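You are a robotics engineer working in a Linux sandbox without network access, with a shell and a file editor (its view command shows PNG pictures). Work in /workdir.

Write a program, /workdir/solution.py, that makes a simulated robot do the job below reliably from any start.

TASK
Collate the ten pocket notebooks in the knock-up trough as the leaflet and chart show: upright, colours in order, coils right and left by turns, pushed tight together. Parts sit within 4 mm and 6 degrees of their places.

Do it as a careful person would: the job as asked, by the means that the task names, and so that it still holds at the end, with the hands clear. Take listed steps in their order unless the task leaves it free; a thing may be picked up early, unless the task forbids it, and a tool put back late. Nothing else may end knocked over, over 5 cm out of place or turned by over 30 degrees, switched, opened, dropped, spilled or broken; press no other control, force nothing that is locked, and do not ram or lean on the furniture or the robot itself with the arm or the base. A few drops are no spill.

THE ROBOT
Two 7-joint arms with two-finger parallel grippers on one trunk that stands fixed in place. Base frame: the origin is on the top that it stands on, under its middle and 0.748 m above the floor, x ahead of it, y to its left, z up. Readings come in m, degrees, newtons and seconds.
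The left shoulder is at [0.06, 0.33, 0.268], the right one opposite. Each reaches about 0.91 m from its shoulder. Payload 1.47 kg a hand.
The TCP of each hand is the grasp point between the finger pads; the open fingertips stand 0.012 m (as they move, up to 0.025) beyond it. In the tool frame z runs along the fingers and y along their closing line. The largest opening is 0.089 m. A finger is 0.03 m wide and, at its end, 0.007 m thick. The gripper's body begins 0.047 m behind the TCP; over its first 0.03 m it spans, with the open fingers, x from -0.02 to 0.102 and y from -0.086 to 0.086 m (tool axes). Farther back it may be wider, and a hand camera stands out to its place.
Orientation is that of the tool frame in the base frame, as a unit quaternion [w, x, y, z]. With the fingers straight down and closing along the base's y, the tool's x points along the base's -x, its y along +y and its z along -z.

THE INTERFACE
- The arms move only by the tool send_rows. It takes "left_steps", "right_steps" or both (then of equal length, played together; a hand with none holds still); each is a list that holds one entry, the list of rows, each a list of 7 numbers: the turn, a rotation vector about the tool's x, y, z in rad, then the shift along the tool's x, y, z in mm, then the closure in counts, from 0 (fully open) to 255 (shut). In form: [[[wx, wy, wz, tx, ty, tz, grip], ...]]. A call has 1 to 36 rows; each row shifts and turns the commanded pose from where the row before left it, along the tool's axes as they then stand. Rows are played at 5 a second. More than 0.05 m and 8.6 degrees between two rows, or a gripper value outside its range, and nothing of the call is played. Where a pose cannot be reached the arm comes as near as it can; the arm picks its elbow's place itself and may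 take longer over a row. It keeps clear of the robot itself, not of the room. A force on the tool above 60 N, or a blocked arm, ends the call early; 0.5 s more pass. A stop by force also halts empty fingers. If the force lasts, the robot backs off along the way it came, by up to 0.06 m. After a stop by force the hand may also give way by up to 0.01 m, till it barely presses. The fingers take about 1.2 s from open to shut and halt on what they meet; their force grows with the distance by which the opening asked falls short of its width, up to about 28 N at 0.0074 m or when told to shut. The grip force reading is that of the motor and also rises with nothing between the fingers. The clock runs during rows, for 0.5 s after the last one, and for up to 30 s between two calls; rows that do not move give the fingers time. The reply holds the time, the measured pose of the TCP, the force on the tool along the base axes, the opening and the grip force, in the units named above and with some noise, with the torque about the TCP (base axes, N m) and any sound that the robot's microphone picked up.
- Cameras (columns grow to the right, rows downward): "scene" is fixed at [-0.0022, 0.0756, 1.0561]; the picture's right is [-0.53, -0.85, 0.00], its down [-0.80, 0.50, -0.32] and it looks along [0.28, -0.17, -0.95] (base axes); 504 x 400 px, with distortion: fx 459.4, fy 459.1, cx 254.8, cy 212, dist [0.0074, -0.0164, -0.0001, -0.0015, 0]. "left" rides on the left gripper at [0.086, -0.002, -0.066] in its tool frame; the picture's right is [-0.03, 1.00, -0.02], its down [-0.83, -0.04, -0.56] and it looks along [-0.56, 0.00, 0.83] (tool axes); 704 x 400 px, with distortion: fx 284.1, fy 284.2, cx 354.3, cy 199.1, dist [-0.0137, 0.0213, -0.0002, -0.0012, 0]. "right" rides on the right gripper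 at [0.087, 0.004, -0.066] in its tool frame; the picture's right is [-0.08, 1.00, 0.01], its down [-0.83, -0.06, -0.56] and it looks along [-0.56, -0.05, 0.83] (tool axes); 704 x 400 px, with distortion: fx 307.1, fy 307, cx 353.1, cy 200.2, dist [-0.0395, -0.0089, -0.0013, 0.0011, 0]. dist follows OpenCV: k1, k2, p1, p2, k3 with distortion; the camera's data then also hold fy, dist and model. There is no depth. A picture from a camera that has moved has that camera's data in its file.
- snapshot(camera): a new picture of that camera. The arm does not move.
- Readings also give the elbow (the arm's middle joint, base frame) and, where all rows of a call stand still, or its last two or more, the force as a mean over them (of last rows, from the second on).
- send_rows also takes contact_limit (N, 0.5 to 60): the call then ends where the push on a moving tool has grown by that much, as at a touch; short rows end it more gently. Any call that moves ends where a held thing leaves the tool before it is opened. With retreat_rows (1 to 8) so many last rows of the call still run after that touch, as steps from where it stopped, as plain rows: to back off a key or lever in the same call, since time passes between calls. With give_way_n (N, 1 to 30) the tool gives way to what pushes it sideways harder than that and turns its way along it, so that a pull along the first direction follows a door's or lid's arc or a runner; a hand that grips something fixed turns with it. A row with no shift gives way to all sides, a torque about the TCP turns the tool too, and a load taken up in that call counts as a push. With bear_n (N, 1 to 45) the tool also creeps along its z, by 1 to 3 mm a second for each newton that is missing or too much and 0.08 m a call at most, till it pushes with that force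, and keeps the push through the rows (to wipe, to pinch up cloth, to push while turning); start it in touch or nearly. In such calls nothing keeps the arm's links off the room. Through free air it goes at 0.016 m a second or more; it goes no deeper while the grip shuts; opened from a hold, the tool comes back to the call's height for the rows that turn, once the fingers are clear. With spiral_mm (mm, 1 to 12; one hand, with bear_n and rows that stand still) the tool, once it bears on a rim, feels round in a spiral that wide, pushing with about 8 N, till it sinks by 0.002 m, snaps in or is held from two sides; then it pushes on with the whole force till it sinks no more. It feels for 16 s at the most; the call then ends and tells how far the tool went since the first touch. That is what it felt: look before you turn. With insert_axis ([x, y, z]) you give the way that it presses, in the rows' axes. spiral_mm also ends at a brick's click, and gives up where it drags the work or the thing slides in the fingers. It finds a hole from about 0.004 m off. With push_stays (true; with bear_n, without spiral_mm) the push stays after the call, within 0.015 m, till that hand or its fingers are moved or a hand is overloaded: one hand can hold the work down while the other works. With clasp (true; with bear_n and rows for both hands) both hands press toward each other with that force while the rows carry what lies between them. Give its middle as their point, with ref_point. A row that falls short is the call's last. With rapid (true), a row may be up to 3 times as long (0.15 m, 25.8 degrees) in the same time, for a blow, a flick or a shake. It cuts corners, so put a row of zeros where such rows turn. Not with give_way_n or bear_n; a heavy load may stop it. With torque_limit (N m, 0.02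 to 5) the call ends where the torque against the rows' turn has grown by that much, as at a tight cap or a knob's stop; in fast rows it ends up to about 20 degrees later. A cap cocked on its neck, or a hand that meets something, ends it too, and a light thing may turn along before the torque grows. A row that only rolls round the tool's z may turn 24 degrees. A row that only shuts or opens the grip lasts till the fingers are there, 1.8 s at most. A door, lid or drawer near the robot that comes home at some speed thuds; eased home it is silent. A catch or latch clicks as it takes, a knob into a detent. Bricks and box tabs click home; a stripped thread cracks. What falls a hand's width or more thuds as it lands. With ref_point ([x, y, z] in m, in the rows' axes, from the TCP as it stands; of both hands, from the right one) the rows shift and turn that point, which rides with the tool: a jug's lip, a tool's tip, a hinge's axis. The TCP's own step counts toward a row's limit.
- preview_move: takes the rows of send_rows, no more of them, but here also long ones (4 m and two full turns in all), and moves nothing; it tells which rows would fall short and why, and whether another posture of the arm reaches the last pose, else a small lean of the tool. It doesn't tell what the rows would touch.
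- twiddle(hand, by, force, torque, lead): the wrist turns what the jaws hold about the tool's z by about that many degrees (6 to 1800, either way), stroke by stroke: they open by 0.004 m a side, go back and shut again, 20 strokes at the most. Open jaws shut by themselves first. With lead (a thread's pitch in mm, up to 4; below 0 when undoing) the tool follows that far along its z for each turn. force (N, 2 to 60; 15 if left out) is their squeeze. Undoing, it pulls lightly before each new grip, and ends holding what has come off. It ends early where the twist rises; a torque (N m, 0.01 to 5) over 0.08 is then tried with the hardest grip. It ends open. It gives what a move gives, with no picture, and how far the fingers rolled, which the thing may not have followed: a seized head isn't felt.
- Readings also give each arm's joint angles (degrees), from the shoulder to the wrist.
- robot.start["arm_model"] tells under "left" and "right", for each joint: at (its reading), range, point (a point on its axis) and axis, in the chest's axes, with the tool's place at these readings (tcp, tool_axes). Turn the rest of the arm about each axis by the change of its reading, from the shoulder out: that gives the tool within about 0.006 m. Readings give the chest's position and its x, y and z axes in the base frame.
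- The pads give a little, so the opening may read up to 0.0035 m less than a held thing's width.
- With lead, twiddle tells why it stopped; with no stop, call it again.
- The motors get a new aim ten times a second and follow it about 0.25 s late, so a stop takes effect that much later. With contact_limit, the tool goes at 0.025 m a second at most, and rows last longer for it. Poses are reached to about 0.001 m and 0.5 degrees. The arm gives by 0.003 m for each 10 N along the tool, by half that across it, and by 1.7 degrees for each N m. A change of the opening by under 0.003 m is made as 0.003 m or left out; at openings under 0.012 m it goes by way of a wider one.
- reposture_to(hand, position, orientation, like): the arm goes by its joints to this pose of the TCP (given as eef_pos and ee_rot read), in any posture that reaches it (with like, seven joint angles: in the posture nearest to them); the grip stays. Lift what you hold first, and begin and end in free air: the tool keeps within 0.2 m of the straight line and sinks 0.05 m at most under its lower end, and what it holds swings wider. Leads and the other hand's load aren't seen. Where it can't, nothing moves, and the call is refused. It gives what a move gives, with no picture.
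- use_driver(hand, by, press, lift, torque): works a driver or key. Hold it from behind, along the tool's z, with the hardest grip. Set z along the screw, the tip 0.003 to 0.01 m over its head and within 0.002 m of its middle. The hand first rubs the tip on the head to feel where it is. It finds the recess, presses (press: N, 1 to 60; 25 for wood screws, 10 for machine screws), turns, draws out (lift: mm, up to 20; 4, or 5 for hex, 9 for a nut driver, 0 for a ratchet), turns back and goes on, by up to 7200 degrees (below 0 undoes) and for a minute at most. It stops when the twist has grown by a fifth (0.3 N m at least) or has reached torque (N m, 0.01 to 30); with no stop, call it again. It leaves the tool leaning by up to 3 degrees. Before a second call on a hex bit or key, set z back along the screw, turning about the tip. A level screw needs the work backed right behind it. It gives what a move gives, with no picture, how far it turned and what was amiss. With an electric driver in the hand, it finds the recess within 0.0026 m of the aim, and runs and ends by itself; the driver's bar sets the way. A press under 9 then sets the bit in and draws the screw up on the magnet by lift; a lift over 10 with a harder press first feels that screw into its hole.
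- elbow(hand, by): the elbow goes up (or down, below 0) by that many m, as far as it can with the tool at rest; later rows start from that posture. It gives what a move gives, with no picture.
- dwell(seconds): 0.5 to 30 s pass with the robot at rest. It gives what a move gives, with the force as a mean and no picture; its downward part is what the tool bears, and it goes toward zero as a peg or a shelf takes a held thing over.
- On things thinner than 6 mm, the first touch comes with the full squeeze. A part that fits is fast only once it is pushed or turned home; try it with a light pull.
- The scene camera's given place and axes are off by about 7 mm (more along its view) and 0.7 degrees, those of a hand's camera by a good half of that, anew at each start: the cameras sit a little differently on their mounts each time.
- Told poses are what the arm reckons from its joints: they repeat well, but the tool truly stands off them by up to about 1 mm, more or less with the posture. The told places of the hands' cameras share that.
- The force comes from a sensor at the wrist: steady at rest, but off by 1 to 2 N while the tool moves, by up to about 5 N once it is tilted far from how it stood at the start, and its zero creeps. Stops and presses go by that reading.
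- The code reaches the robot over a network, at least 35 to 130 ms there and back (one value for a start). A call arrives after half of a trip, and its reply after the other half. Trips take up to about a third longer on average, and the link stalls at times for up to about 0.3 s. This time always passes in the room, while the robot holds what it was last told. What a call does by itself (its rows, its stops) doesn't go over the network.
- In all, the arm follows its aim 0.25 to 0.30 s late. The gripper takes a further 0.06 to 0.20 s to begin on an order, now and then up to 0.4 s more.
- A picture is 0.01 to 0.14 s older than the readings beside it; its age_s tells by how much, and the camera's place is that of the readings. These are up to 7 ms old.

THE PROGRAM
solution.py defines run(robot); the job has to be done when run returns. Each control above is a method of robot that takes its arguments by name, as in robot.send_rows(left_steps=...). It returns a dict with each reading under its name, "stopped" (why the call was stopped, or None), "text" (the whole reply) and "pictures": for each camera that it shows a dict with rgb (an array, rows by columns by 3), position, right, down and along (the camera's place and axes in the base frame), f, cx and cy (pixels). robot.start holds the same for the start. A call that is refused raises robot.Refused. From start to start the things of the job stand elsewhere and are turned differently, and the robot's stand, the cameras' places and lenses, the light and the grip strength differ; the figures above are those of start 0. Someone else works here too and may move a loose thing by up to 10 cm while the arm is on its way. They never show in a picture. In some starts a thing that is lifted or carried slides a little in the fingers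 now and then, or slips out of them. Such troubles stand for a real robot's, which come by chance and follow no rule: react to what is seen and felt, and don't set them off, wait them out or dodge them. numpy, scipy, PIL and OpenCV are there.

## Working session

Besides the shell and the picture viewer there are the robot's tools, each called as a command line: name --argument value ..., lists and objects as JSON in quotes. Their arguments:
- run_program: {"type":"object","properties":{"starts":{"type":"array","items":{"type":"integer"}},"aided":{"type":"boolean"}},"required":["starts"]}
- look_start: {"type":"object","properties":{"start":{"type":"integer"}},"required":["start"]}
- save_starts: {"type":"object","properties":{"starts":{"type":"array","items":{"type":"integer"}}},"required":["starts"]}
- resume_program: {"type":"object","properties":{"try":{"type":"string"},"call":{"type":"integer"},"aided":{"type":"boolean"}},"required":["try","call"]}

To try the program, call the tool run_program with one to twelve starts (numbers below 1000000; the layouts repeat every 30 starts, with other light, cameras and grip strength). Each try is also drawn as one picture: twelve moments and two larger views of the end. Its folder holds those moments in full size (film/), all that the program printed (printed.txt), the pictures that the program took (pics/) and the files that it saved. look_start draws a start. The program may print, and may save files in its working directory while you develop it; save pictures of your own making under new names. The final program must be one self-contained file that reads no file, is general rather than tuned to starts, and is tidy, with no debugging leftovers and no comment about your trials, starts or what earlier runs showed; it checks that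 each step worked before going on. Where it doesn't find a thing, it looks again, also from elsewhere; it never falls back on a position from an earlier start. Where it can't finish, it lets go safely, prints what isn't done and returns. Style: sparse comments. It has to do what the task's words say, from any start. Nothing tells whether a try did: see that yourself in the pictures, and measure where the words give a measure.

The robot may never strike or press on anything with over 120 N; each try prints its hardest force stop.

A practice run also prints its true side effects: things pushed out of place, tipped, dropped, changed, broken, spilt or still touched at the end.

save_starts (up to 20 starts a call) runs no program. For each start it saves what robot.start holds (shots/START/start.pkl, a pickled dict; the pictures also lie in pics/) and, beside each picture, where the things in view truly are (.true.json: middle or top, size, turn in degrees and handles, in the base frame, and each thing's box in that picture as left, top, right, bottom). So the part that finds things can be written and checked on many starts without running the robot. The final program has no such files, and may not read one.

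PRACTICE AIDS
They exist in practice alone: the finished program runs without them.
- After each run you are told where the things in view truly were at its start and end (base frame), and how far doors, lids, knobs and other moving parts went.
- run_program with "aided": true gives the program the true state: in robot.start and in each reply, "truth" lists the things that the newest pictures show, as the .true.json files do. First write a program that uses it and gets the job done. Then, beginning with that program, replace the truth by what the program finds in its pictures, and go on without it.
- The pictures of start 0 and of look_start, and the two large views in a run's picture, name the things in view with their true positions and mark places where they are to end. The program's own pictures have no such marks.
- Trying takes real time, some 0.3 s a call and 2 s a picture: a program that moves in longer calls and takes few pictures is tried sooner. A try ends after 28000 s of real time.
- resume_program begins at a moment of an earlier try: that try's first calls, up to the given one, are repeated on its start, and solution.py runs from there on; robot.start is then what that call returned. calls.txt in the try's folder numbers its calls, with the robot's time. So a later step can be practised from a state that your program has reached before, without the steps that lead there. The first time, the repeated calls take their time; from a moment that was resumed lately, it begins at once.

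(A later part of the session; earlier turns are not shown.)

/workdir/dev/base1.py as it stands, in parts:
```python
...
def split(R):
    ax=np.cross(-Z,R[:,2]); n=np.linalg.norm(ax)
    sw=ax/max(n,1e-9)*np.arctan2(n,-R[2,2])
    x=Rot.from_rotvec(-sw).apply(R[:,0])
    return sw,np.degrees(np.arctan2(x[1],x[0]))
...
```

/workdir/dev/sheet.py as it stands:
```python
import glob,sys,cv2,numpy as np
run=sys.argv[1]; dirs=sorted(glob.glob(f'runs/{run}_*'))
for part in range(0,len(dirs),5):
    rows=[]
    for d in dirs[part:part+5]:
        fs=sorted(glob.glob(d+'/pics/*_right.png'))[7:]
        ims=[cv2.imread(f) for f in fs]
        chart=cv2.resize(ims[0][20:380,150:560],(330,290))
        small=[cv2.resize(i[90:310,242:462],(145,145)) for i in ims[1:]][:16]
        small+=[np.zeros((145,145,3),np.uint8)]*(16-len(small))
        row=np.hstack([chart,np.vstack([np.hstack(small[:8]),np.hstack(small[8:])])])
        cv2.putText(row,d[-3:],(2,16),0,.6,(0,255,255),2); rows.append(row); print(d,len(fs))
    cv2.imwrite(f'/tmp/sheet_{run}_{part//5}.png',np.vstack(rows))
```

View /tmp/sheet_027_0.png

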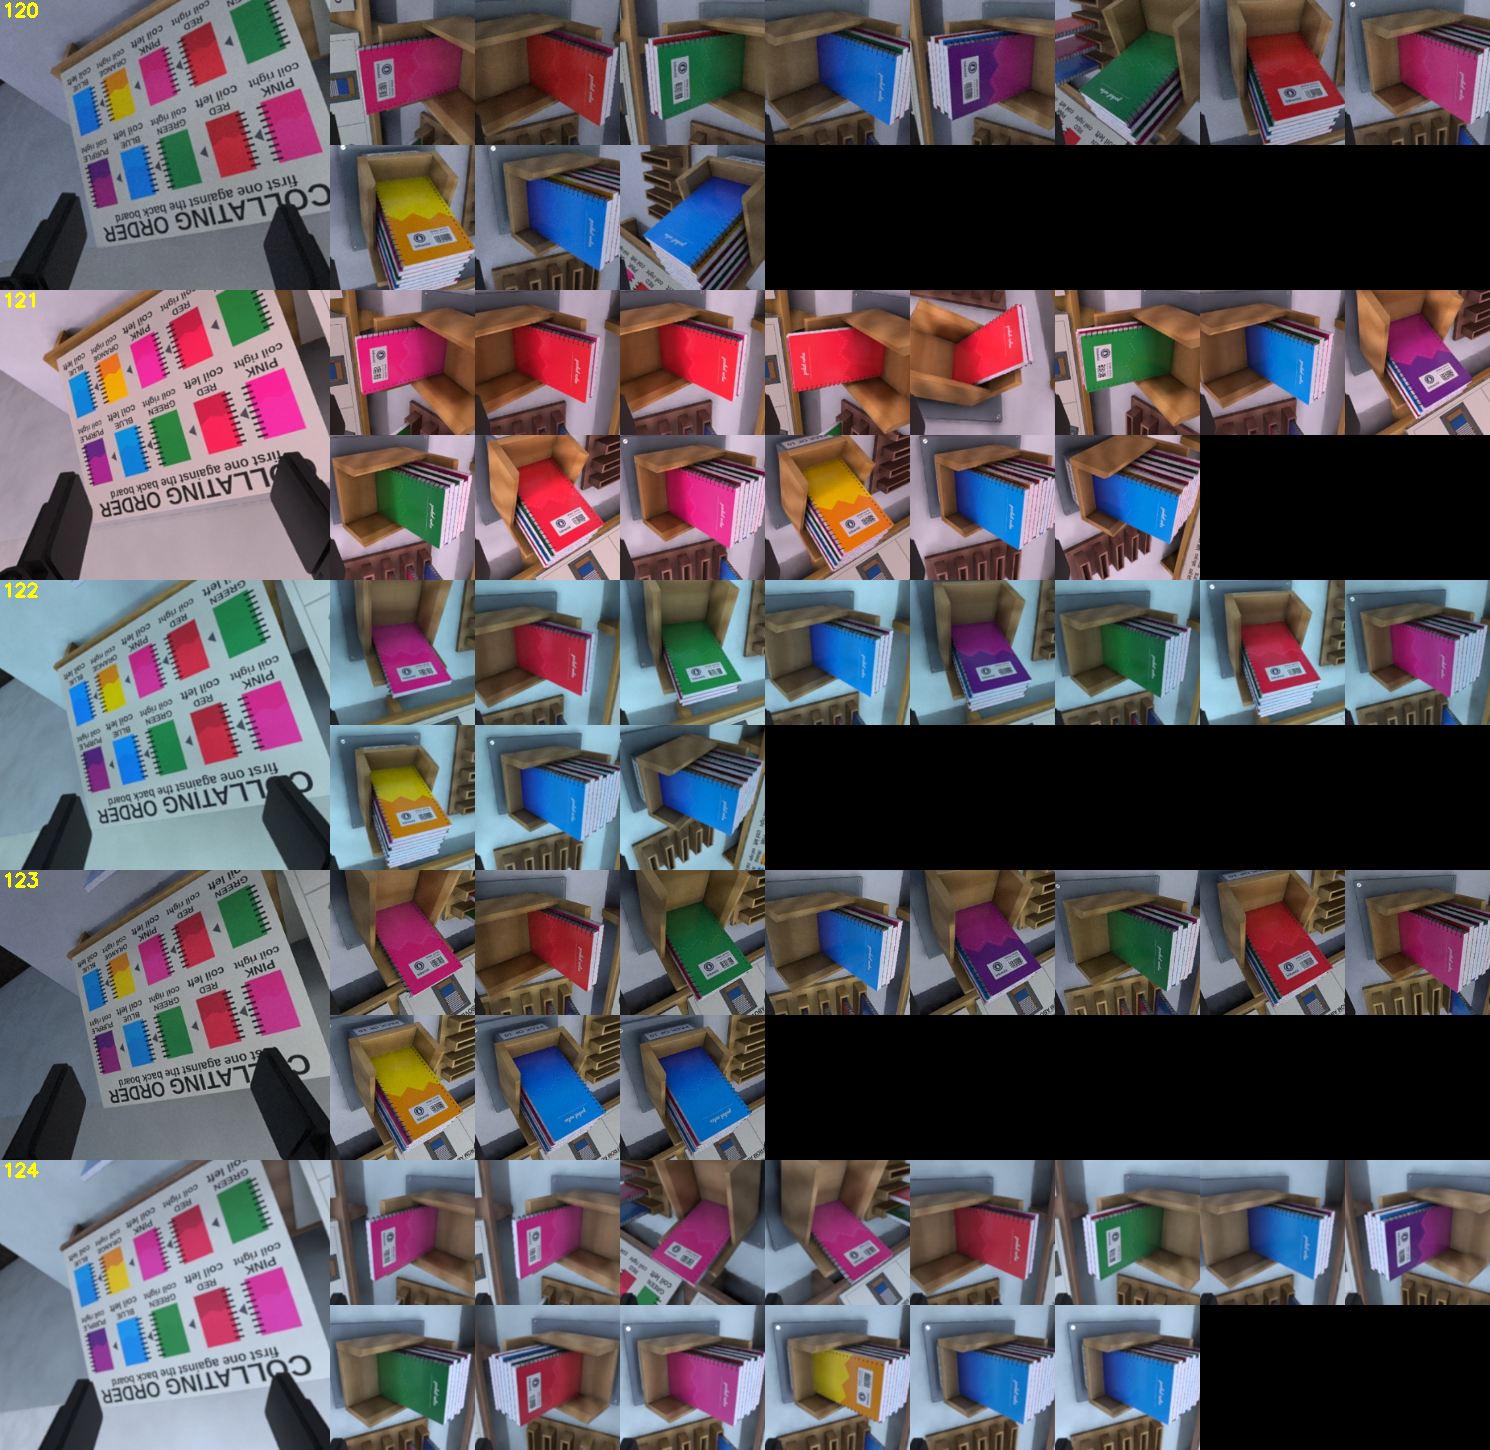

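View /tmp/sheet_027_1.png

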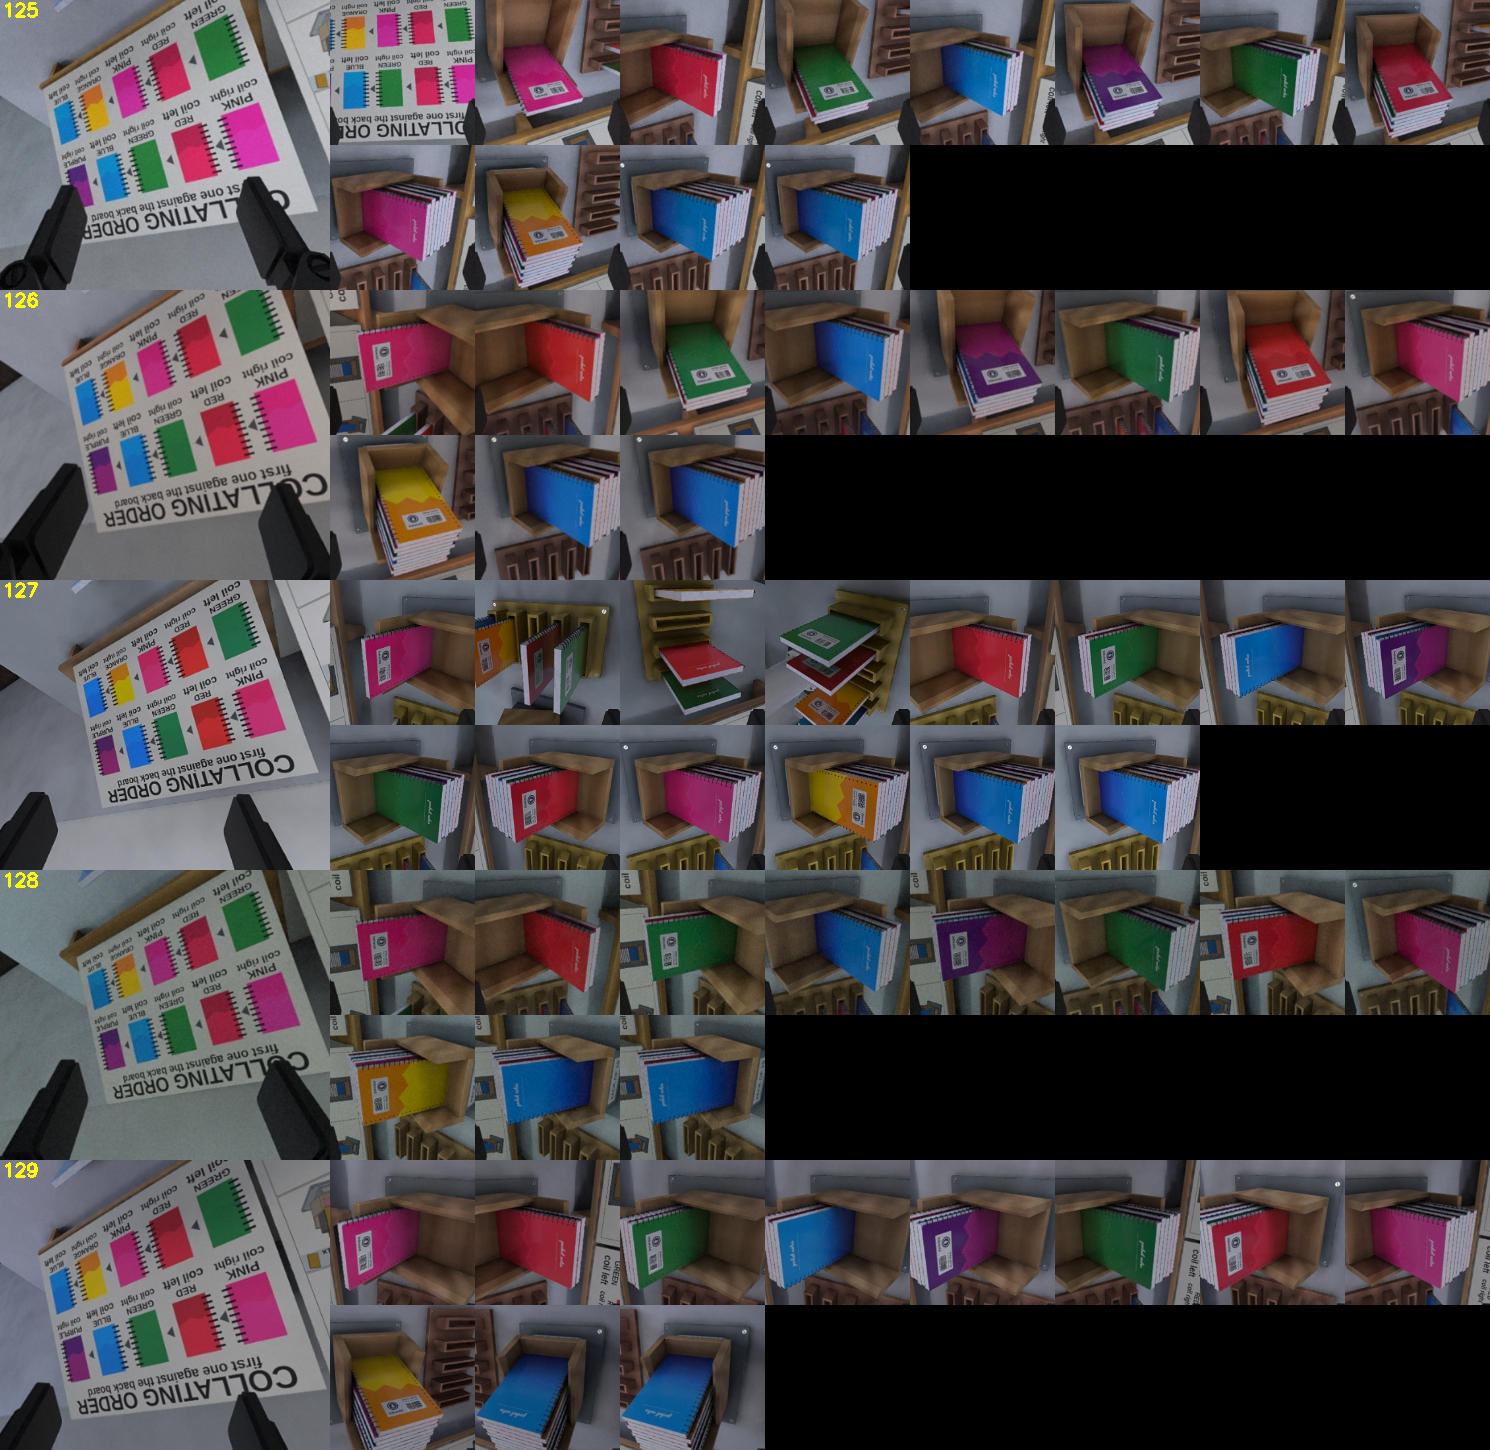

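run_program --starts '[130,131,132,133,134,135,136,137,138,139]'

```text
start 130: the program ran to its end; ended at 370 s after 215 calls; force stops 0; side effects: none; picture: runs/028_start130/film.png
truly, at the start (base frame, m): pocket notebook middle [0.294, 0.183, 0.071], turned -98.0 degrees; pocket notebook middle [0.334, 0.177, 0.071], turned -98.0 degrees; pocket notebook middle [0.373, 0.172, 0.071], turned -98.0 degrees; pocket notebook middle [0.215, 0.195, 0.071], turned -98.0 degrees; pocket notebook middle [0.157, -0.201, 0.071], turned -98.0 degrees; pocket notebook middle [0.197, -0.207, 0.071], turned -98.0 degrees; pocket notebook middle [0.236, -0.213, 0.071], turned -98.0 degrees; pocket notebook middle [0.276, -0.218, 0.071], turned -98.0 degrees; pocket notebook middle [0.254, 0.189, 0.071], turned -98.0 degrees; pocket notebook middle [0.316, -0.224, 0.071], turned -98.0 degrees; leaflet middle [0.561, 0.139, 0.198], turned -98.0 degrees; collating chart middle [0.5, -0.276, 0.217], turned -98.0 degrees
truly, at the end (base frame, m): pocket notebook middle [0.313, -0.023, 0.083], turned 82.0 degrees; pocket notebook middle [0.306, -0.021, 0.086], turned -98.0 degrees; pocket notebook middle [0.299, -0.02, 0.089], turned 82.0 degrees; pocket notebook middle [0.291, -0.02, 0.091], turned -98.0 degrees; pocket notebook middle [0.284, -0.016, 0.094], turned 82.0 degrees; pocket notebook middle [0.276, -0.016, 0.097], turned -98.0 degrees; pocket notebook middle [0.269, -0.015, 0.1], turned 82.0 degrees; pocket notebook middle [0.261, -0.015, 0.102], turned -98.0 degrees; pocket notebook middle [0.254, -0.014, 0.105], turned 82.0 degrees; pocket notebook middle [0.246, -0.011, 0.108], turned -98.0 degrees

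start 131: the program ran to its end; ended at 373 s after 220 calls; force stops 0; side effects: none; picture: runs/028_start131/film.png
truly, at the start (base frame, m): pocket notebook middle [0.331, 0.177, 0.064], turned -80.0 degrees; pocket notebook middle [0.368, 0.184, 0.064], turned -80.0 degrees; pocket notebook middle [0.404, 0.19, 0.064], turned -80.0 degrees; pocket notebook middle [0.257, 0.164, 0.064], turned -80.0 degrees; pocket notebook middle [0.325, -0.23, 0.064], turned -80.0 degrees; pocket notebook middle [0.362, -0.223, 0.064], turned -80.0 degrees; pocket notebook middle [0.399, -0.217, 0.064], turned -80.0 degrees; pocket notebook middle [0.436, -0.21, 0.064], turned -80.0 degrees; pocket notebook middle [0.294, 0.171, 0.064], turned -80.0 degrees; pocket notebook middle [0.473, -0.204, 0.064], turned -80.0 degrees; leaflet middle [0.599, 0.207, 0.199], turned -82.0 degrees; collating chart middle [0.663, -0.18, 0.195], turned -80.0 degrees
truly, at the end (base frame, m): pocket notebook middle [0.407, -0.013, 0.075], turned 100.0 degrees; pocket notebook middle [0.4, -0.015, 0.078], turned -80.0 degrees; pocket notebook middle [0.393, -0.016, 0.081], turned 100.0 degrees; pocket notebook middle [0.386, -0.017, 0.083], turned -80.0 degrees; pocket notebook middle [0.379, -0.016, 0.086], turned 100.0 degrees; pocket notebook middle [0.372, -0.018, 0.088], turned -80.0 degrees; pocket notebook middle [0.366, -0.02, 0.091], turned 100.0 degrees; pocket notebook middle [0.358, -0.02, 0.093], turned -80.0 degrees; pocket notebook middle [0.352, -0.023, 0.096], turned 100.0 degrees; pocket notebook middle [0.344, -0.022, 0.099], turned -80.0 degrees

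start 132: the program ran to its end; ended at 638 s after 340 calls; force stops 0; side effects: none; picture: runs/028_start132/film.png
truly, at the start (base frame, m): pocket notebook middle [0.296, 0.076, 0.069], turned -96.0 degrees; pocket notebook middle [0.335, 0.072, 0.069], turned -96.0 degrees; pocket notebook middle [0.375, 0.068, 0.069], turned -96.0 degrees; pocket notebook middle [0.217, 0.084, 0.069], turned -96.0 degrees; pocket notebook middle [0.217, -0.318, 0.069], turned -96.0 degrees; pocket notebook middle [0.257, -0.322, 0.069], turned -96.0 degrees; pocket notebook middle [0.296, -0.326, 0.069], turned -96.0 degrees; pocket notebook middle [0.256, 0.08, 0.069], turned -96.0 degrees; pocket notebook middle [0.336, -0.33, 0.069], turned -96.0 degrees; leaflet middle [0.564, 0.045, 0.216], turned -96.0 degrees; collating chart middle [0.523, -0.373, 0.202], turned -96.0 degrees
truly, at the end (base frame, m): pocket notebook middle [0.324, -0.129, 0.081], turned 84.0 degrees; pocket notebook middle [0.316, -0.126, 0.084], turned -96.0 degrees; pocket notebook middle [0.309, -0.127, 0.087], turned 84.0 degrees; pocket notebook middle [0.302, -0.125, 0.089], turned -96.0 degrees; pocket notebook middle [0.294, -0.126, 0.092], turned 84.0 degrees; pocket notebook middle [0.287, -0.124, 0.095], turned -96.0 degrees; pocket notebook middle [0.279, -0.125, 0.097], turned 84.0 degrees; pocket notebook middle [0.272, -0.124, 0.1], turned -96.0 degrees; pocket notebook middle [0.264, -0.123, 0.103], turned 84.0 degrees; pocket notebook middle [0.257, -0.121, 0.106], turned -96.0 degrees
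Looking again: a notebook slipped out of the fingers
Looking again: stopped (right hand): the arm was blocked (arm near the robot's body); the commanded pose is now the measured one
Looking again: a notebook slipped out of the fingers

start 133: the program ran to its end; ended at 386 s after 215 calls; force stops 0; side effects: none; picture: runs/028_start133/film.png
truly, at the start (base frame, m): pocket notebook middle [0.323, 0.181, 0.076], turned -97.0 degrees; pocket notebook middle [0.366, 0.175, 0.076], turned -97.0 degrees; pocket notebook middle [0.409, 0.17, 0.076], turned -97.0 degrees; pocket notebook middle [0.237, 0.192, 0.076], turned -97.0 degrees; pocket notebook middle [0.186, -0.205, 0.076], turned -97.0 degrees; pocket notebook middle [0.229, -0.21, 0.076], turned -97.0 degrees; pocket notebook middle [0.272, -0.216, 0.076], turned -97.0 degrees; pocket notebook middle [0.315, -0.222, 0.076], turned -97.0 degrees; pocket notebook middle [0.28, 0.186, 0.076], turned -97.0 degrees; pocket notebook middle [0.358, -0.227, 0.076], turned -97.0 degrees; leaflet middle [0.591, 0.141, 0.214], turned -97.0 degrees; collating chart middle [0.539, -0.281, 0.21], turned -98.0 degrees
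truly, at the end (base frame, m): pocket notebook middle [0.35, -0.024, 0.089], turned 83.0 degrees; pocket notebook middle [0.342, -0.023, 0.092], turned -97.0 degrees; pocket notebook middle [0.334, -0.023, 0.095], turned 83.0 degrees; pocket notebook middle [0.326, -0.023, 0.097], turned -97.0 degrees; pocket notebook middle [0.318, -0.02, 0.1], turned 83.0 degrees; pocket notebook middle [0.31, -0.02, 0.103], turned -97.0 degrees; pocket notebook middle [0.302, -0.017, 0.106], turned 83.0 degrees; pocket notebook middle [0.294, -0.016, 0.109], turned -97.0 degrees; pocket notebook middle [0.285, -0.017, 0.112], turned 83.0 degrees; pocket notebook middle [0.278, -0.013, 0.115], turned -97.0 degrees

start 134: the program ran to its end; ended at 436 s after 233 calls; force stops 0; side effects: none; picture: runs/028_start134/film.png
truly, at the start (base frame, m): pocket notebook middle [0.163, 0.182, 0.07], turned -58.0 degrees; pocket notebook middle [0.197, 0.203, 0.07], turned -58.0 degrees; pocket notebook middle [0.231, 0.224, 0.07], turned -58.0 degrees; pocket notebook middle [0.095, 0.139, 0.07], turned -58.0 degrees; pocket notebook middle [0.306, -0.2, 0.07], turned -58.0 degrees; pocket notebook middle [0.34, -0.179, 0.07], turned -58.0 degrees; pocket notebook middle [0.374, -0.158, 0.07], turned -58.0 degrees; pocket notebook middle [0.408, -0.137, 0.07], turned -58.0 degrees; pocket notebook middle [0.129, 0.161, 0.07], turned -58.0 degrees; pocket notebook middle [0.442, -0.116, 0.07], turned -58.0 degrees; leaflet middle [0.396, 0.32, 0.215], turned -58.0 degrees; collating chart middle [0.617, -0.037, 0.204], turned -58.0 degrees
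truly, at the end (base frame, m): pocket notebook middle [0.31, 0.038, 0.082], turned 122.0 degrees; pocket notebook middle [0.304, 0.033, 0.084], turned -58.0 degrees; pocket notebook middle [0.298, 0.029, 0.087], turned 122.0 degrees; pocket notebook middle [0.291, 0.025, 0.09], turned -58.0 degrees; pocket notebook middle [0.285, 0.021, 0.093], turned 122.0 degrees; pocket notebook middle [0.279, 0.017, 0.095], turned -58.0 degrees; pocket notebook middle [0.272, 0.014, 0.098], turned 122.0 degrees; pocket notebook middle [0.266, 0.01, 0.101], turned -58.0 degrees; pocket notebook middle [0.259, 0.006, 0.104], turned 122.0 degrees; pocket notebook middle [0.253, 0.002, 0.106], turned -58.0 degrees

start 135: the program ran to its end; ended at 376 s after 215 calls; force stops 0; side effects: none; picture: runs/028_start135/film.png
truly, at the start (base frame, m): pocket notebook middle [0.229, 0.18, 0.063], turned -78.0 degrees; pocket notebook middle [0.266, 0.188, 0.063], turned -78.0 degrees; pocket notebook middle [0.303, 0.196, 0.063], turned -78.0 degrees; pocket notebook middle [0.155, 0.163, 0.063], turned -78.0 degrees; pocket notebook middle [0.241, -0.227, 0.063], turned -78.0 degrees; pocket notebook middle [0.278, -0.219, 0.063], turned -78.0 degrees; pocket notebook middle [0.315, -0.211, 0.063], turned -78.0 degrees; pocket notebook middle [0.352, -0.203, 0.063], turned -78.0 degrees; pocket notebook middle [0.192, 0.172, 0.063], turned -78.0 degrees; pocket notebook middle [0.389, -0.194, 0.063], turned -78.0 degrees; leaflet middle [0.491, 0.233, 0.211], turned -78.0 degrees; collating chart middle [0.582, -0.178, 0.212], turned -78.0 degrees
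truly, at the end (base frame, m): pocket notebook middle [0.314, -0.007, 0.074], turned 102.0 degrees; pocket notebook middle [0.308, -0.009, 0.077], turned -78.0 degrees; pocket notebook middle [0.301, -0.011, 0.079], turned 102.0 degrees; pocket notebook middle [0.293, -0.011, 0.082], turned -78.0 degrees; pocket notebook middle [0.287, -0.013, 0.084], turned 102.0 degrees; pocket notebook middle [0.279, -0.013, 0.087], turned -78.0 degrees; pocket notebook middle [0.273, -0.016, 0.089], turned 102.0 degrees; pocket notebook middle [0.266, -0.018, 0.092], turned -78.0 degrees; pocket notebook middle [0.259, -0.018, 0.095], turned 102.0 degrees; pocket notebook middle [0.251, -0.02, 0.097], turned -78.0 degrees

start 136: the program ran to its end; ended at 1438 s after 576 calls; force stops 0; side effects: none; picture: runs/028_start136/film.png
truly, at the start (base frame, m): pocket notebook middle [0.235, 0.254, 0.068], turned -76.0 degrees; pocket notebook middle [0.273, 0.263, 0.068], turned -76.0 degrees; pocket notebook middle [0.31, 0.272, 0.068], turned -76.0 degrees; pocket notebook middle [0.159, 0.235, 0.068], turned -76.0 degrees; pocket notebook middle [0.256, -0.153, 0.068], turned -76.0 degrees; pocket notebook middle [0.293, -0.144, 0.068], turned -76.0 degrees; pocket notebook middle [0.331, -0.135, 0.068], turned -76.0 degrees; pocket notebook middle [0.369, -0.125, 0.068], turned -76.0 degrees; pocket notebook middle [0.197, 0.244, 0.068], turned -76.0 degrees; pocket notebook middle [0.407, -0.116, 0.068], turned -76.0 degrees; collating chart middle [0.596, -0.094, 0.216], turned -76.0 degrees; leaflet middle [0.495, 0.313, 0.211], turned -76.0 degrees
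truly, at the end (base frame, m): pocket notebook middle [0.326, 0.07, 0.079], turned 104.0 degrees; pocket notebook middle [0.319, 0.068, 0.082], turned -76.0 degrees; pocket notebook middle [0.312, 0.065, 0.085], turned 104.0 degrees; pocket notebook middle [0.305, 0.065, 0.087], turned -76.0 degrees; pocket notebook middle [0.298, 0.062, 0.09], turned 104.0 degrees; pocket notebook middle [0.291, 0.06, 0.093], turned -76.0 degrees; pocket notebook middle [0.284, 0.058, 0.095], turned 104.0 degrees; pocket notebook middle [0.276, 0.058, 0.098], turned -76.0 degrees; pocket notebook middle [0.269, 0.056, 0.101], turned 104.0 degrees; pocket notebook middle [0.262, 0.055, 0.103], turned -76.0 degrees
Looking again: a notebook slipped out of the fingers
Looking again: a notebook slipped out of the fingers
Looking again: a notebook slipped out of the fingers

start 137: the program ran to its end; ended at 383 s after 215 calls; force stops 0; side effects: none; picture: runs/028_start137/film.png
truly, at the start (base frame, m): pocket notebook middle [0.221, 0.183, 0.073], turned -78.0 degrees; pocket notebook middle [0.262, 0.192, 0.073], turned -78.0 degrees; pocket notebook middle [0.303, 0.201, 0.073], turned -78.0 degrees; pocket notebook middle [0.139, 0.165, 0.073], turned -78.0 degrees; pocket notebook middle [0.225, -0.226, 0.073], turned -78.0 degrees; pocket notebook middle [0.266, -0.217, 0.073], turned -78.0 degrees; pocket notebook middle [0.307, -0.208, 0.073], turned -78.0 degrees; pocket notebook middle [0.348, -0.199, 0.073], turned -78.0 degrees; pocket notebook middle [0.18, 0.174, 0.073], turned -78.0 degrees; pocket notebook middle [0.389, -0.19, 0.073], turned -78.0 degrees; leaflet middle [0.495, 0.231, 0.207], turned -78.0 degrees; collating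 chart middle [0.576, -0.175, 0.205], turned -78.0 degrees
truly, at the end (base frame, m): pocket notebook middle [0.314, -0.002, 0.085], turned 102.0 degrees; pocket notebook middle [0.307, -0.003, 0.088], turned -78.0 degrees; pocket notebook middle [0.299, -0.007, 0.091], turned 102.0 degrees; pocket notebook middle [0.291, -0.007, 0.094], turned -78.0 degrees; pocket notebook middle [0.283, -0.008, 0.097], turned 102.0 degrees; pocket notebook middle [0.276, -0.01, 0.1], turned -78.0 degrees; pocket notebook middle [0.268, -0.012, 0.102], turned 102.0 degrees; pocket notebook middle [0.26, -0.014, 0.105], turned -78.0 degrees; pocket notebook middle [0.253, -0.016, 0.108], turned 102.0 degrees; pocket notebook middle [0.245, -0.017, 0.111], turned -78.0 degrees

start 138: the program ran to its end; ended at 391 s after 219 calls; force stops 0; side effects: none; picture: runs/028_start138/film.png
truly, at the start (base frame, m): pocket notebook middle [0.219, 0.181, 0.071], turned -82.0 degrees; pocket notebook middle [0.259, 0.187, 0.071], turned -82.0 degrees; pocket notebook middle [0.299, 0.193, 0.071], turned -82.0 degrees; pocket notebook middle [0.198, -0.226, 0.071], turned -82.0 degrees; pocket notebook middle [0.238, -0.22, 0.071], turned -82.0 degrees; pocket notebook middle [0.278, -0.214, 0.071], turned -82.0 degrees; pocket notebook middle [0.318, -0.208, 0.071], turned -82.0 degrees; pocket notebook middle [0.179, 0.175, 0.071], turned -82.0 degrees; pocket notebook middle [0.358, -0.202, 0.071], turned -82.0 degrees; collating chart middle [0.549, -0.199, 0.209], turned -82.0 degrees; leaflet middle [0.487, 0.216, 0.211], turned -82.0 degrees
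truly, at the end (base frame, m): pocket notebook middle [0.297, -0.01, 0.083], turned 98.0 degrees; pocket notebook middle [0.29, -0.01, 0.086], turned -82.0 degrees; pocket notebook middle [0.282, -0.013, 0.089], turned 98.0 degrees; pocket notebook middle [0.275, -0.013, 0.091], turned -82.0 degrees; pocket notebook middle [0.267, -0.014, 0.094], turned 98.0 degrees; pocket notebook middle [0.26, -0.016, 0.097], turned -82.0 degrees; pocket notebook middle [0.252, -0.015, 0.1], turned 98.0 degrees; pocket notebook middle [0.244, -0.017, 0.102], turned -82.0 degrees; pocket notebook middle [0.237, -0.019, 0.105], turned 98.0 degrees; pocket notebook middle [0.229, -0.018, 0.108], turned -82.0 degrees

start 139: the program ran to its end; ended at 406 s after 234 calls; force stops 0; side effects: none; picture: runs/028_start139/film.png
truly, at the start (base frame, m): pocket notebook middle [0.36, 0.18, 0.066], turned -93.0 degrees; pocket notebook middle [0.398, 0.178, 0.066], turned -93.0 degrees; pocket notebook middle [0.437, 0.175, 0.066], turned -93.0 degrees; pocket notebook middle [0.283, 0.184, 0.066], turned -93.0 degrees; pocket notebook middle [0.26, -0.215, 0.066], turned -93.0 degrees; pocket notebook middle [0.299, -0.218, 0.066], turned -93.0 degrees; pocket notebook middle [0.337, -0.22, 0.066], turned -93.0 degrees; pocket notebook middle [0.376, -0.222, 0.066], turned -93.0 degrees; pocket notebook middle [0.321, 0.182, 0.066], turned -93.0 degrees; pocket notebook middle [0.414, -0.224, 0.066], turned -93.0 degrees; collating chart middle [0.608, -0.259, 0.209], turned -93.0 degrees; leaflet middle [0.631, 0.17, 0.208], turned -93.0 degrees
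truly, at the end (base frame, m): pocket notebook middle [0.393, -0.023, 0.077], turned 87.0 degrees; pocket notebook middle [0.385, -0.022, 0.08], turned -93.0 degrees; pocket notebook middle [0.378, -0.023, 0.083], turned 87.0 degrees; pocket notebook middle [0.371, -0.02, 0.085], turned -93.0 degrees; pocket notebook middle [0.364, -0.021, 0.088], turned 87.0 degrees; pocket notebook middle [0.356, -0.021, 0.091], turned -93.0 degrees; pocket notebook middle [0.349, -0.02, 0.093], turned 87.0 degrees; pocket notebook middle [0.342, -0.02, 0.096], turned -93.0 degrees; pocket notebook middle [0.334, -0.02, 0.099], turned 87.0 degrees; pocket notebook middle [0.327, -0.019, 0.101], turned -93.0 degrees
Looking again: a notebook slipped out of the fingers
```

```bash
cd /workdir && head -5 runs/028_start132/calls.txt | cut -c1-250; grep -n -i -B6 -A6 'blocked' runs/028_start132/calls.txt | cut -c1-330; python3 dev/sheet.py 028
```

```text
1 0.8 s send_rows
2 4.3 s reposture_to
3 10.5 s reposture_to
4 10.6 s snapshot
5 13.2 s reposture_to
runs/028_start130 12
runs/028_start131 12
runs/028_start132 33
runs/028_start133 12
runs/028_start134 12
runs/028_start135 12
runs/028_start136 84
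runs/028_start137 12
runs/028_start138 12
runs/028_start139 15
```

View /workdir/runs/028_start132/film.png

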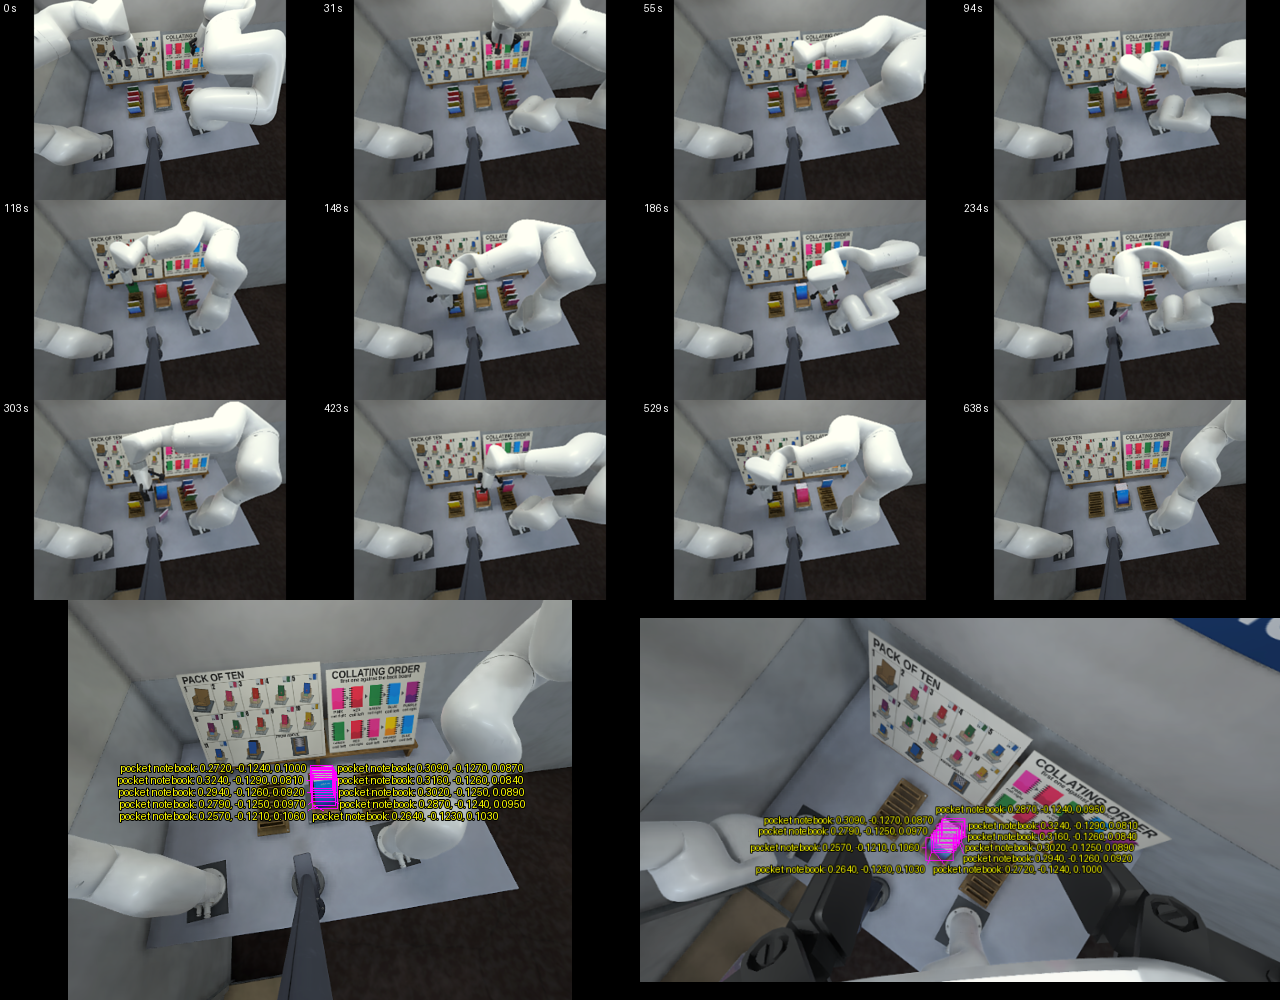

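View /workdir/runs/028_start136/film.png

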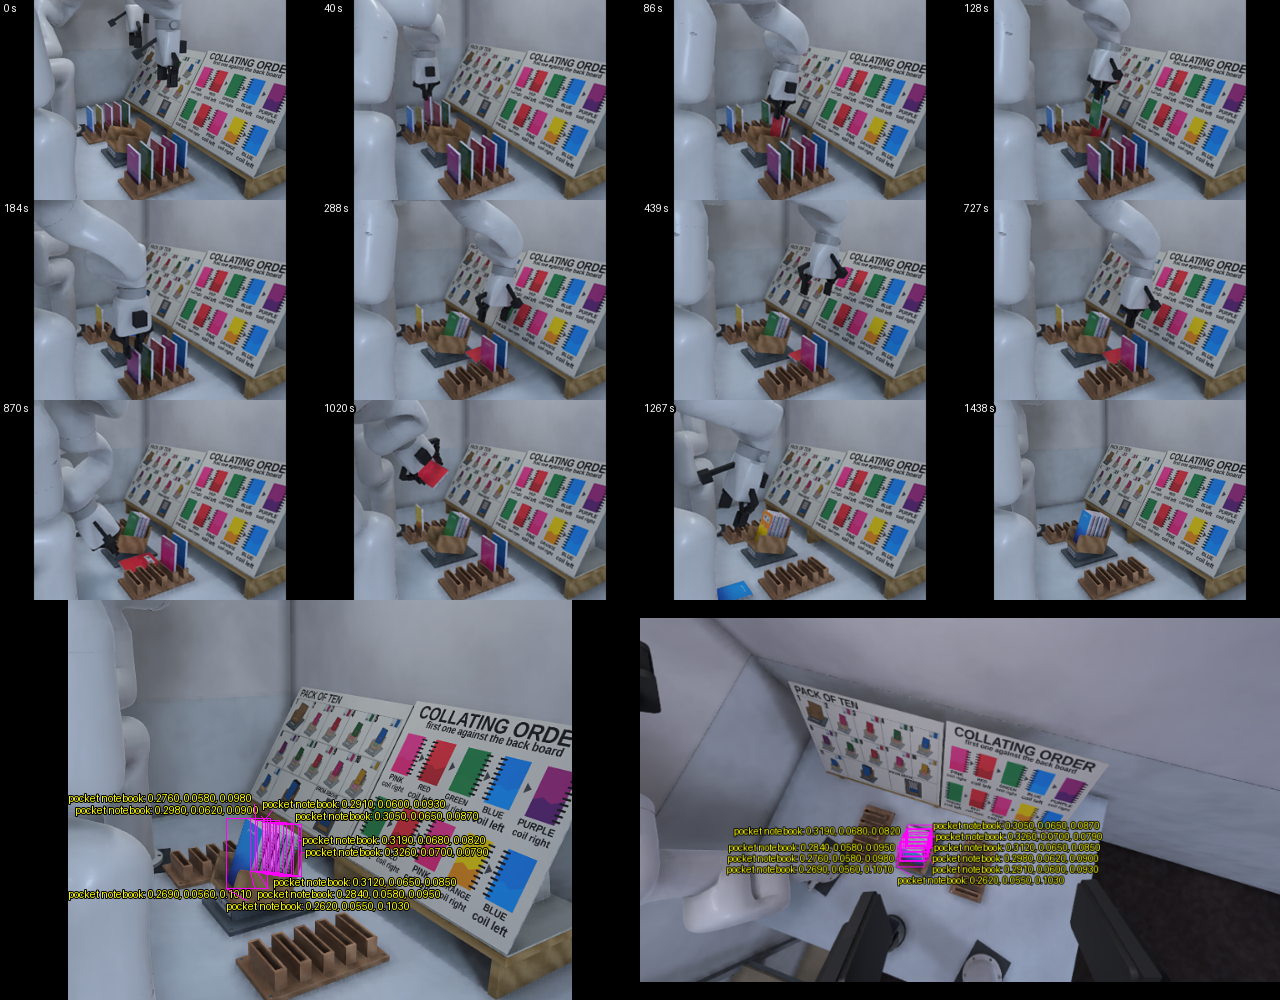

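```bash
cd /workdir && python3 - <<'EOF'
import glob,cv2,numpy as np
for s,n in ((132,9),(136,12)):
    fs=sorted(glob.glob(f'runs/028_start{s}/pics/*_right.png'))[8:]
    ims=[]
    for f in fs:
        i=cv2.resize(cv2.imread(f)[80:320,232:472],(130,130) if s==136 else (160,160))
        cv2.putText(i,f.split('/')[-1][:3],(2,12),0,.45,(0,255,255),1); ims.append(i)
    ims+=[ims[0]*0]*(-len(ims)%n)
    cv2.imwrite(f'/tmp/all_{s}.png',np.vstack([np.hstack(ims[i:i+n]) for i in range(0,len(ims),n)]))
EOF
awk '$2>175 && $2<375' runs/028_start132/calls.txt | tr '\n' ';'; echo; cat dev/mkresume.py; cat dev/harness.py; cat build.sh
```

```text
99 176.5 s send_rows;100 178.1 s send_rows;101 180.0 s send_rows;102 182.1 s send_rows;103 185.7 s reposture_to;104 185.7 s preview_move;105 186.5 s send_rows;106 188.9 s send_rows;107 190.3 s send_rows;108 192.9 s send_rows;109 194.5 s send_rows;110 197.5 s reposture_to;111 198.6 s reposture_to;112 198.7 s preview_move;113 199.7 s send_rows;114 201.5 s send_rows;115 202.3 s send_rows;116 203.3 s send_rows;117 204.5 s send_rows;118 205.3 s send_rows;119 206.3 s send_rows;120 207.6 s send_rows;121 208.4 s send_rows;122 209.4 s send_rows;123 210.6 s send_rows;124 211.4 s send_rows;125 212.4 s send_rows;126 213.7 s send_rows;127 214.5 s send_rows;128 215.5 s send_rows;129 216.7 s send_rows;130 217.6 s send_rows;131 218.6 s send_rows;132 219.8 s send_rows;133 220.6 s send_rows;134 221.6 s send_rows;135 222.8 s send_rows;136 223.7 s send_rows;137 224.7 s send_rows;138 226.0 s send_rows;139 226.8 s send_rows;140 227.8 s send_rows;141 229.2 s send_rows;142 233.9 s reposture_to;143 237.0 s reposture_to;144 238.8 s reposture_to;145 247.4 s reposture_to;146 248.6 s reposture_to;147 254.2 s send_rows;148 254.2 s snapshot;149 255.8 s reposture_to;150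 256.5 s reposture_to;151 267.0 s reposture_to;152 267.1 s snapshot;153 277.6 s reposture_to;154 277.6 s snapshot;155 286.5 s reposture_to;156 286.5 s snapshot;157 290.2 s reposture_to;158 290.2 s snapshot;159 294.8 s reposture_to;160 294.8 s snapshot;161 298.3 s reposture_to;162 303.0 s reposture_to;163 304.7 s reposture_to;164 309.7 s reposture_to;165 312.3 s reposture_to;166 314.8 s reposture_to;167 316.6 s reposture_to;168 321.2 s reposture_to;169 321.2 s snapshot;170 324.7 s send_rows;171 329.6 s reposture_to;172 329.7 s preview_move;173 330.5 s send_rows;174 332.9 s send_rows;175 334.4 s send_rows;176 337.0 s send_rows;177 338.2 s send_rows;178 342.5 s reposture_to;179 342.6 s preview_move;180 343.6 s send_rows;181 347.5 s send_rows;182 348.8 s send_rows;183 350.0 s send_rows;184 351.6 s send_rows;185 352.6 s send_rows;186 358.5 s reposture_to;187 360.3 s send_rows;188 360.3 s snapshot;189 364.5 s reposture_to;190 366.1 s send_rows;191 368.3 s send_rows;192 370.6 s send_rows;193 374.2 s reposture_to;194 374.2 s preview_move;
import sys,pickle,base64,zlib,os
S=[]
for a in sys.argv[1:]:
    run,k=a.split(':'); st=pickle.load(open(f'runs/{run}/start.pkl','rb')); st.pop('truth',0)
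    for p in st['pictures'].values(): p['rgb']=None
    S.append((st,pickle.load(open(f'runs/{run}/k{k}.pkl','rb')),int(k)))
open('/tmp/res.py','w').write('''
import base64, zlib
STATES = pickle.loads(zlib.decompress(base64.b64decode(%r)))
def run(robot):
    now = robot.start
    st, d, k = min(STATES, key=lambda s: norm(s[1]['joints'][0] - now['right_joint angles']))
    p = Proxy(robot); p.start = st; p.k = k; j = Job(p); pickle.dump(st, open('start.pkl', 'wb'))
    j.bench = Bench(*d['bench']); j.grasps = grasps_for(j.bench); j.chart = [Entry(*e) for e in d['chart']]; j.mount_error, j.white = d['E'], d['white']
    for (P, h, s), S in zip(d['books'], d['slots']):
        b = Notebook(S, h); b.pose = P; b.sure = s; j.books.append(b)
    j.pack = [j.books[i] for i in d['pack']]
    for a, (i, g, asked, o) in zip((j.right, j.left), d['held']):
        a.read(now); a.book = None if i is None else j.books[i]; a.grasp = g; a.asked = asked
    n = len(j.pack); step = j.step; j.step = lambda: len(j.pack) > n or step()
    try: j.collate(); print('ok')
    except Stuck as e: print('Stuck ' + str(e))
'''%base64.b64encode(zlib.compress(pickle.dumps(S))))
os.system('sh build.sh dev/harness.py /tmp/res.py')


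# ======== dev harness
import pickle, time, traceback
np.set_printoptions(suppress=True, precision=1, linewidth=220)
LOG = open('log.txt', 'w')
import builtins
def log(*a): builtins.print(*a, file=LOG, flush=True)
def print(x):
    log("PRINT", x[:140])
    if not x.startswith("Looking"): builtins.print(x)
JOB = []
def state(j):
    return dict(camera=j.right.camera, lcamera=j.left.camera, opening=j.right.opening, E=j.mount_error, white=j.white,
                bench=j.bench and (j.bench.pose, j.bench.scale), books=[(b.pose, b.hues, b.sure) for b in j.books], slots=[b.slot for b in j.books], pack=[j.books.index(b) for b in j.pack],
                chart=j.chart and [tuple(e) for e in j.chart], joints=(j.right.joints, j.left.joints),
                held=[(a.book and j.books.index(a.book), a.grasp, a.asked, a.opening) for a in (j.right, j.left)])
class Proxy:
    def __init__(s, r):
        s.r = r; s.start = r.start; s.Refused = r.Refused; s.n = 0; s.k = 0; s.truth = None
        pickle.dump(dict(r.start), open('start.pkl', 'wb'))
    def __getattr__(s, name):
        def call(**k):
            s.k += 1
            try: r = getattr(s.r, name)(**k)
            except s.Refused as e:
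                log(s.k, name, k.get('hand'), np.round(k.get('like', 0)), 'REFUSED', str(e)[:150]); raise
            h = k.get('hand') or ('left' if 'left_steps' in k else 'right')
            if name == 'snapshot':
                s.truth = r.get('truth')
                pickle.dump(dict(state(JOB[0]), data=r['pictures']['right'], truth=s.truth), open(f's{s.n}.pkl', 'wb')); log(s.k, 'snap', s.n); s.n += 1
            elif name == 'preview_move':
                if 'every row' not in r['text']: log(s.k, 'preview', r['text'][:200])
            else:
                j = JOB[0]; p = np.array(r[h + '_eef_pos']); p = apply(inv(j.bench.pose), p) if j.bench else p
                log(s.k, name[:6], h[0], r['time'], (p * 1000).round(), np.round(r[h + '_joint angles']), 'F', r[h + '_ft_force'], 'o', r[h + '_opening'], (r['stopped'] or '')[25:75])
            return r
        return call
_init = Job.__init__
def init(s, r): _init(s, r); JOB.append(s)
Job.__init__ = init
def traced(name):
    f = getattr(Job, name)
    def g(s, *a, **k):
        log('>', name, s.robot.k, a[0].side if a and isinstance(a[0], Arm) else '', (round(a[2].cost, 1), round(a[2].width, 3)) if name == 'grip' else ''); t = time.process_time()
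        if name != 'grip': pickle.dump(state(s), open(f'k{s.robot.k}.pkl', 'wb'))
        r = f(s, *a, **k)
        if name == 'locate':
            b = a[0]; P = inv(s.bench.pose) @ b.pose; T = [t for t in s.robot.truth or [] if t['name'] == 'pocket notebook']
            tr = min(T, key=lambda t: norm(t['centre'] - b.pose[:3, 3])) if T else None
            log('< LOC', (P[:3, 3] * 1000).round(), 'n', P[:3, 0], 'head', P[:3, 2], 'err', tr and ((b.pose[:3, 3] - tr['centre']) * 1000, tr.get('tilt'), round(np.degrees(np.arccos(P[2, 2])))))
        elif time.process_time() - t > 8 or r is False: log('<', name, r, 'cpu', round(time.process_time() - t))
        return r
    setattr(Job, name, g)
for _n in ('locate', 'pick', 'grip', 'insert', 'hand_over', 'lay_down', 'push_tight', 'slide'):
    if hasattr(Job, _n): traced(_n)
_run = run
def run(robot):
    t = time.process_time()
    _run(Proxy(robot))
    log('cpu', time.process_time() - t)
cd /workdir; cat src/*.py "$@" > solution.py; python3 -m py_compile solution.py && wc -l solution.py
```

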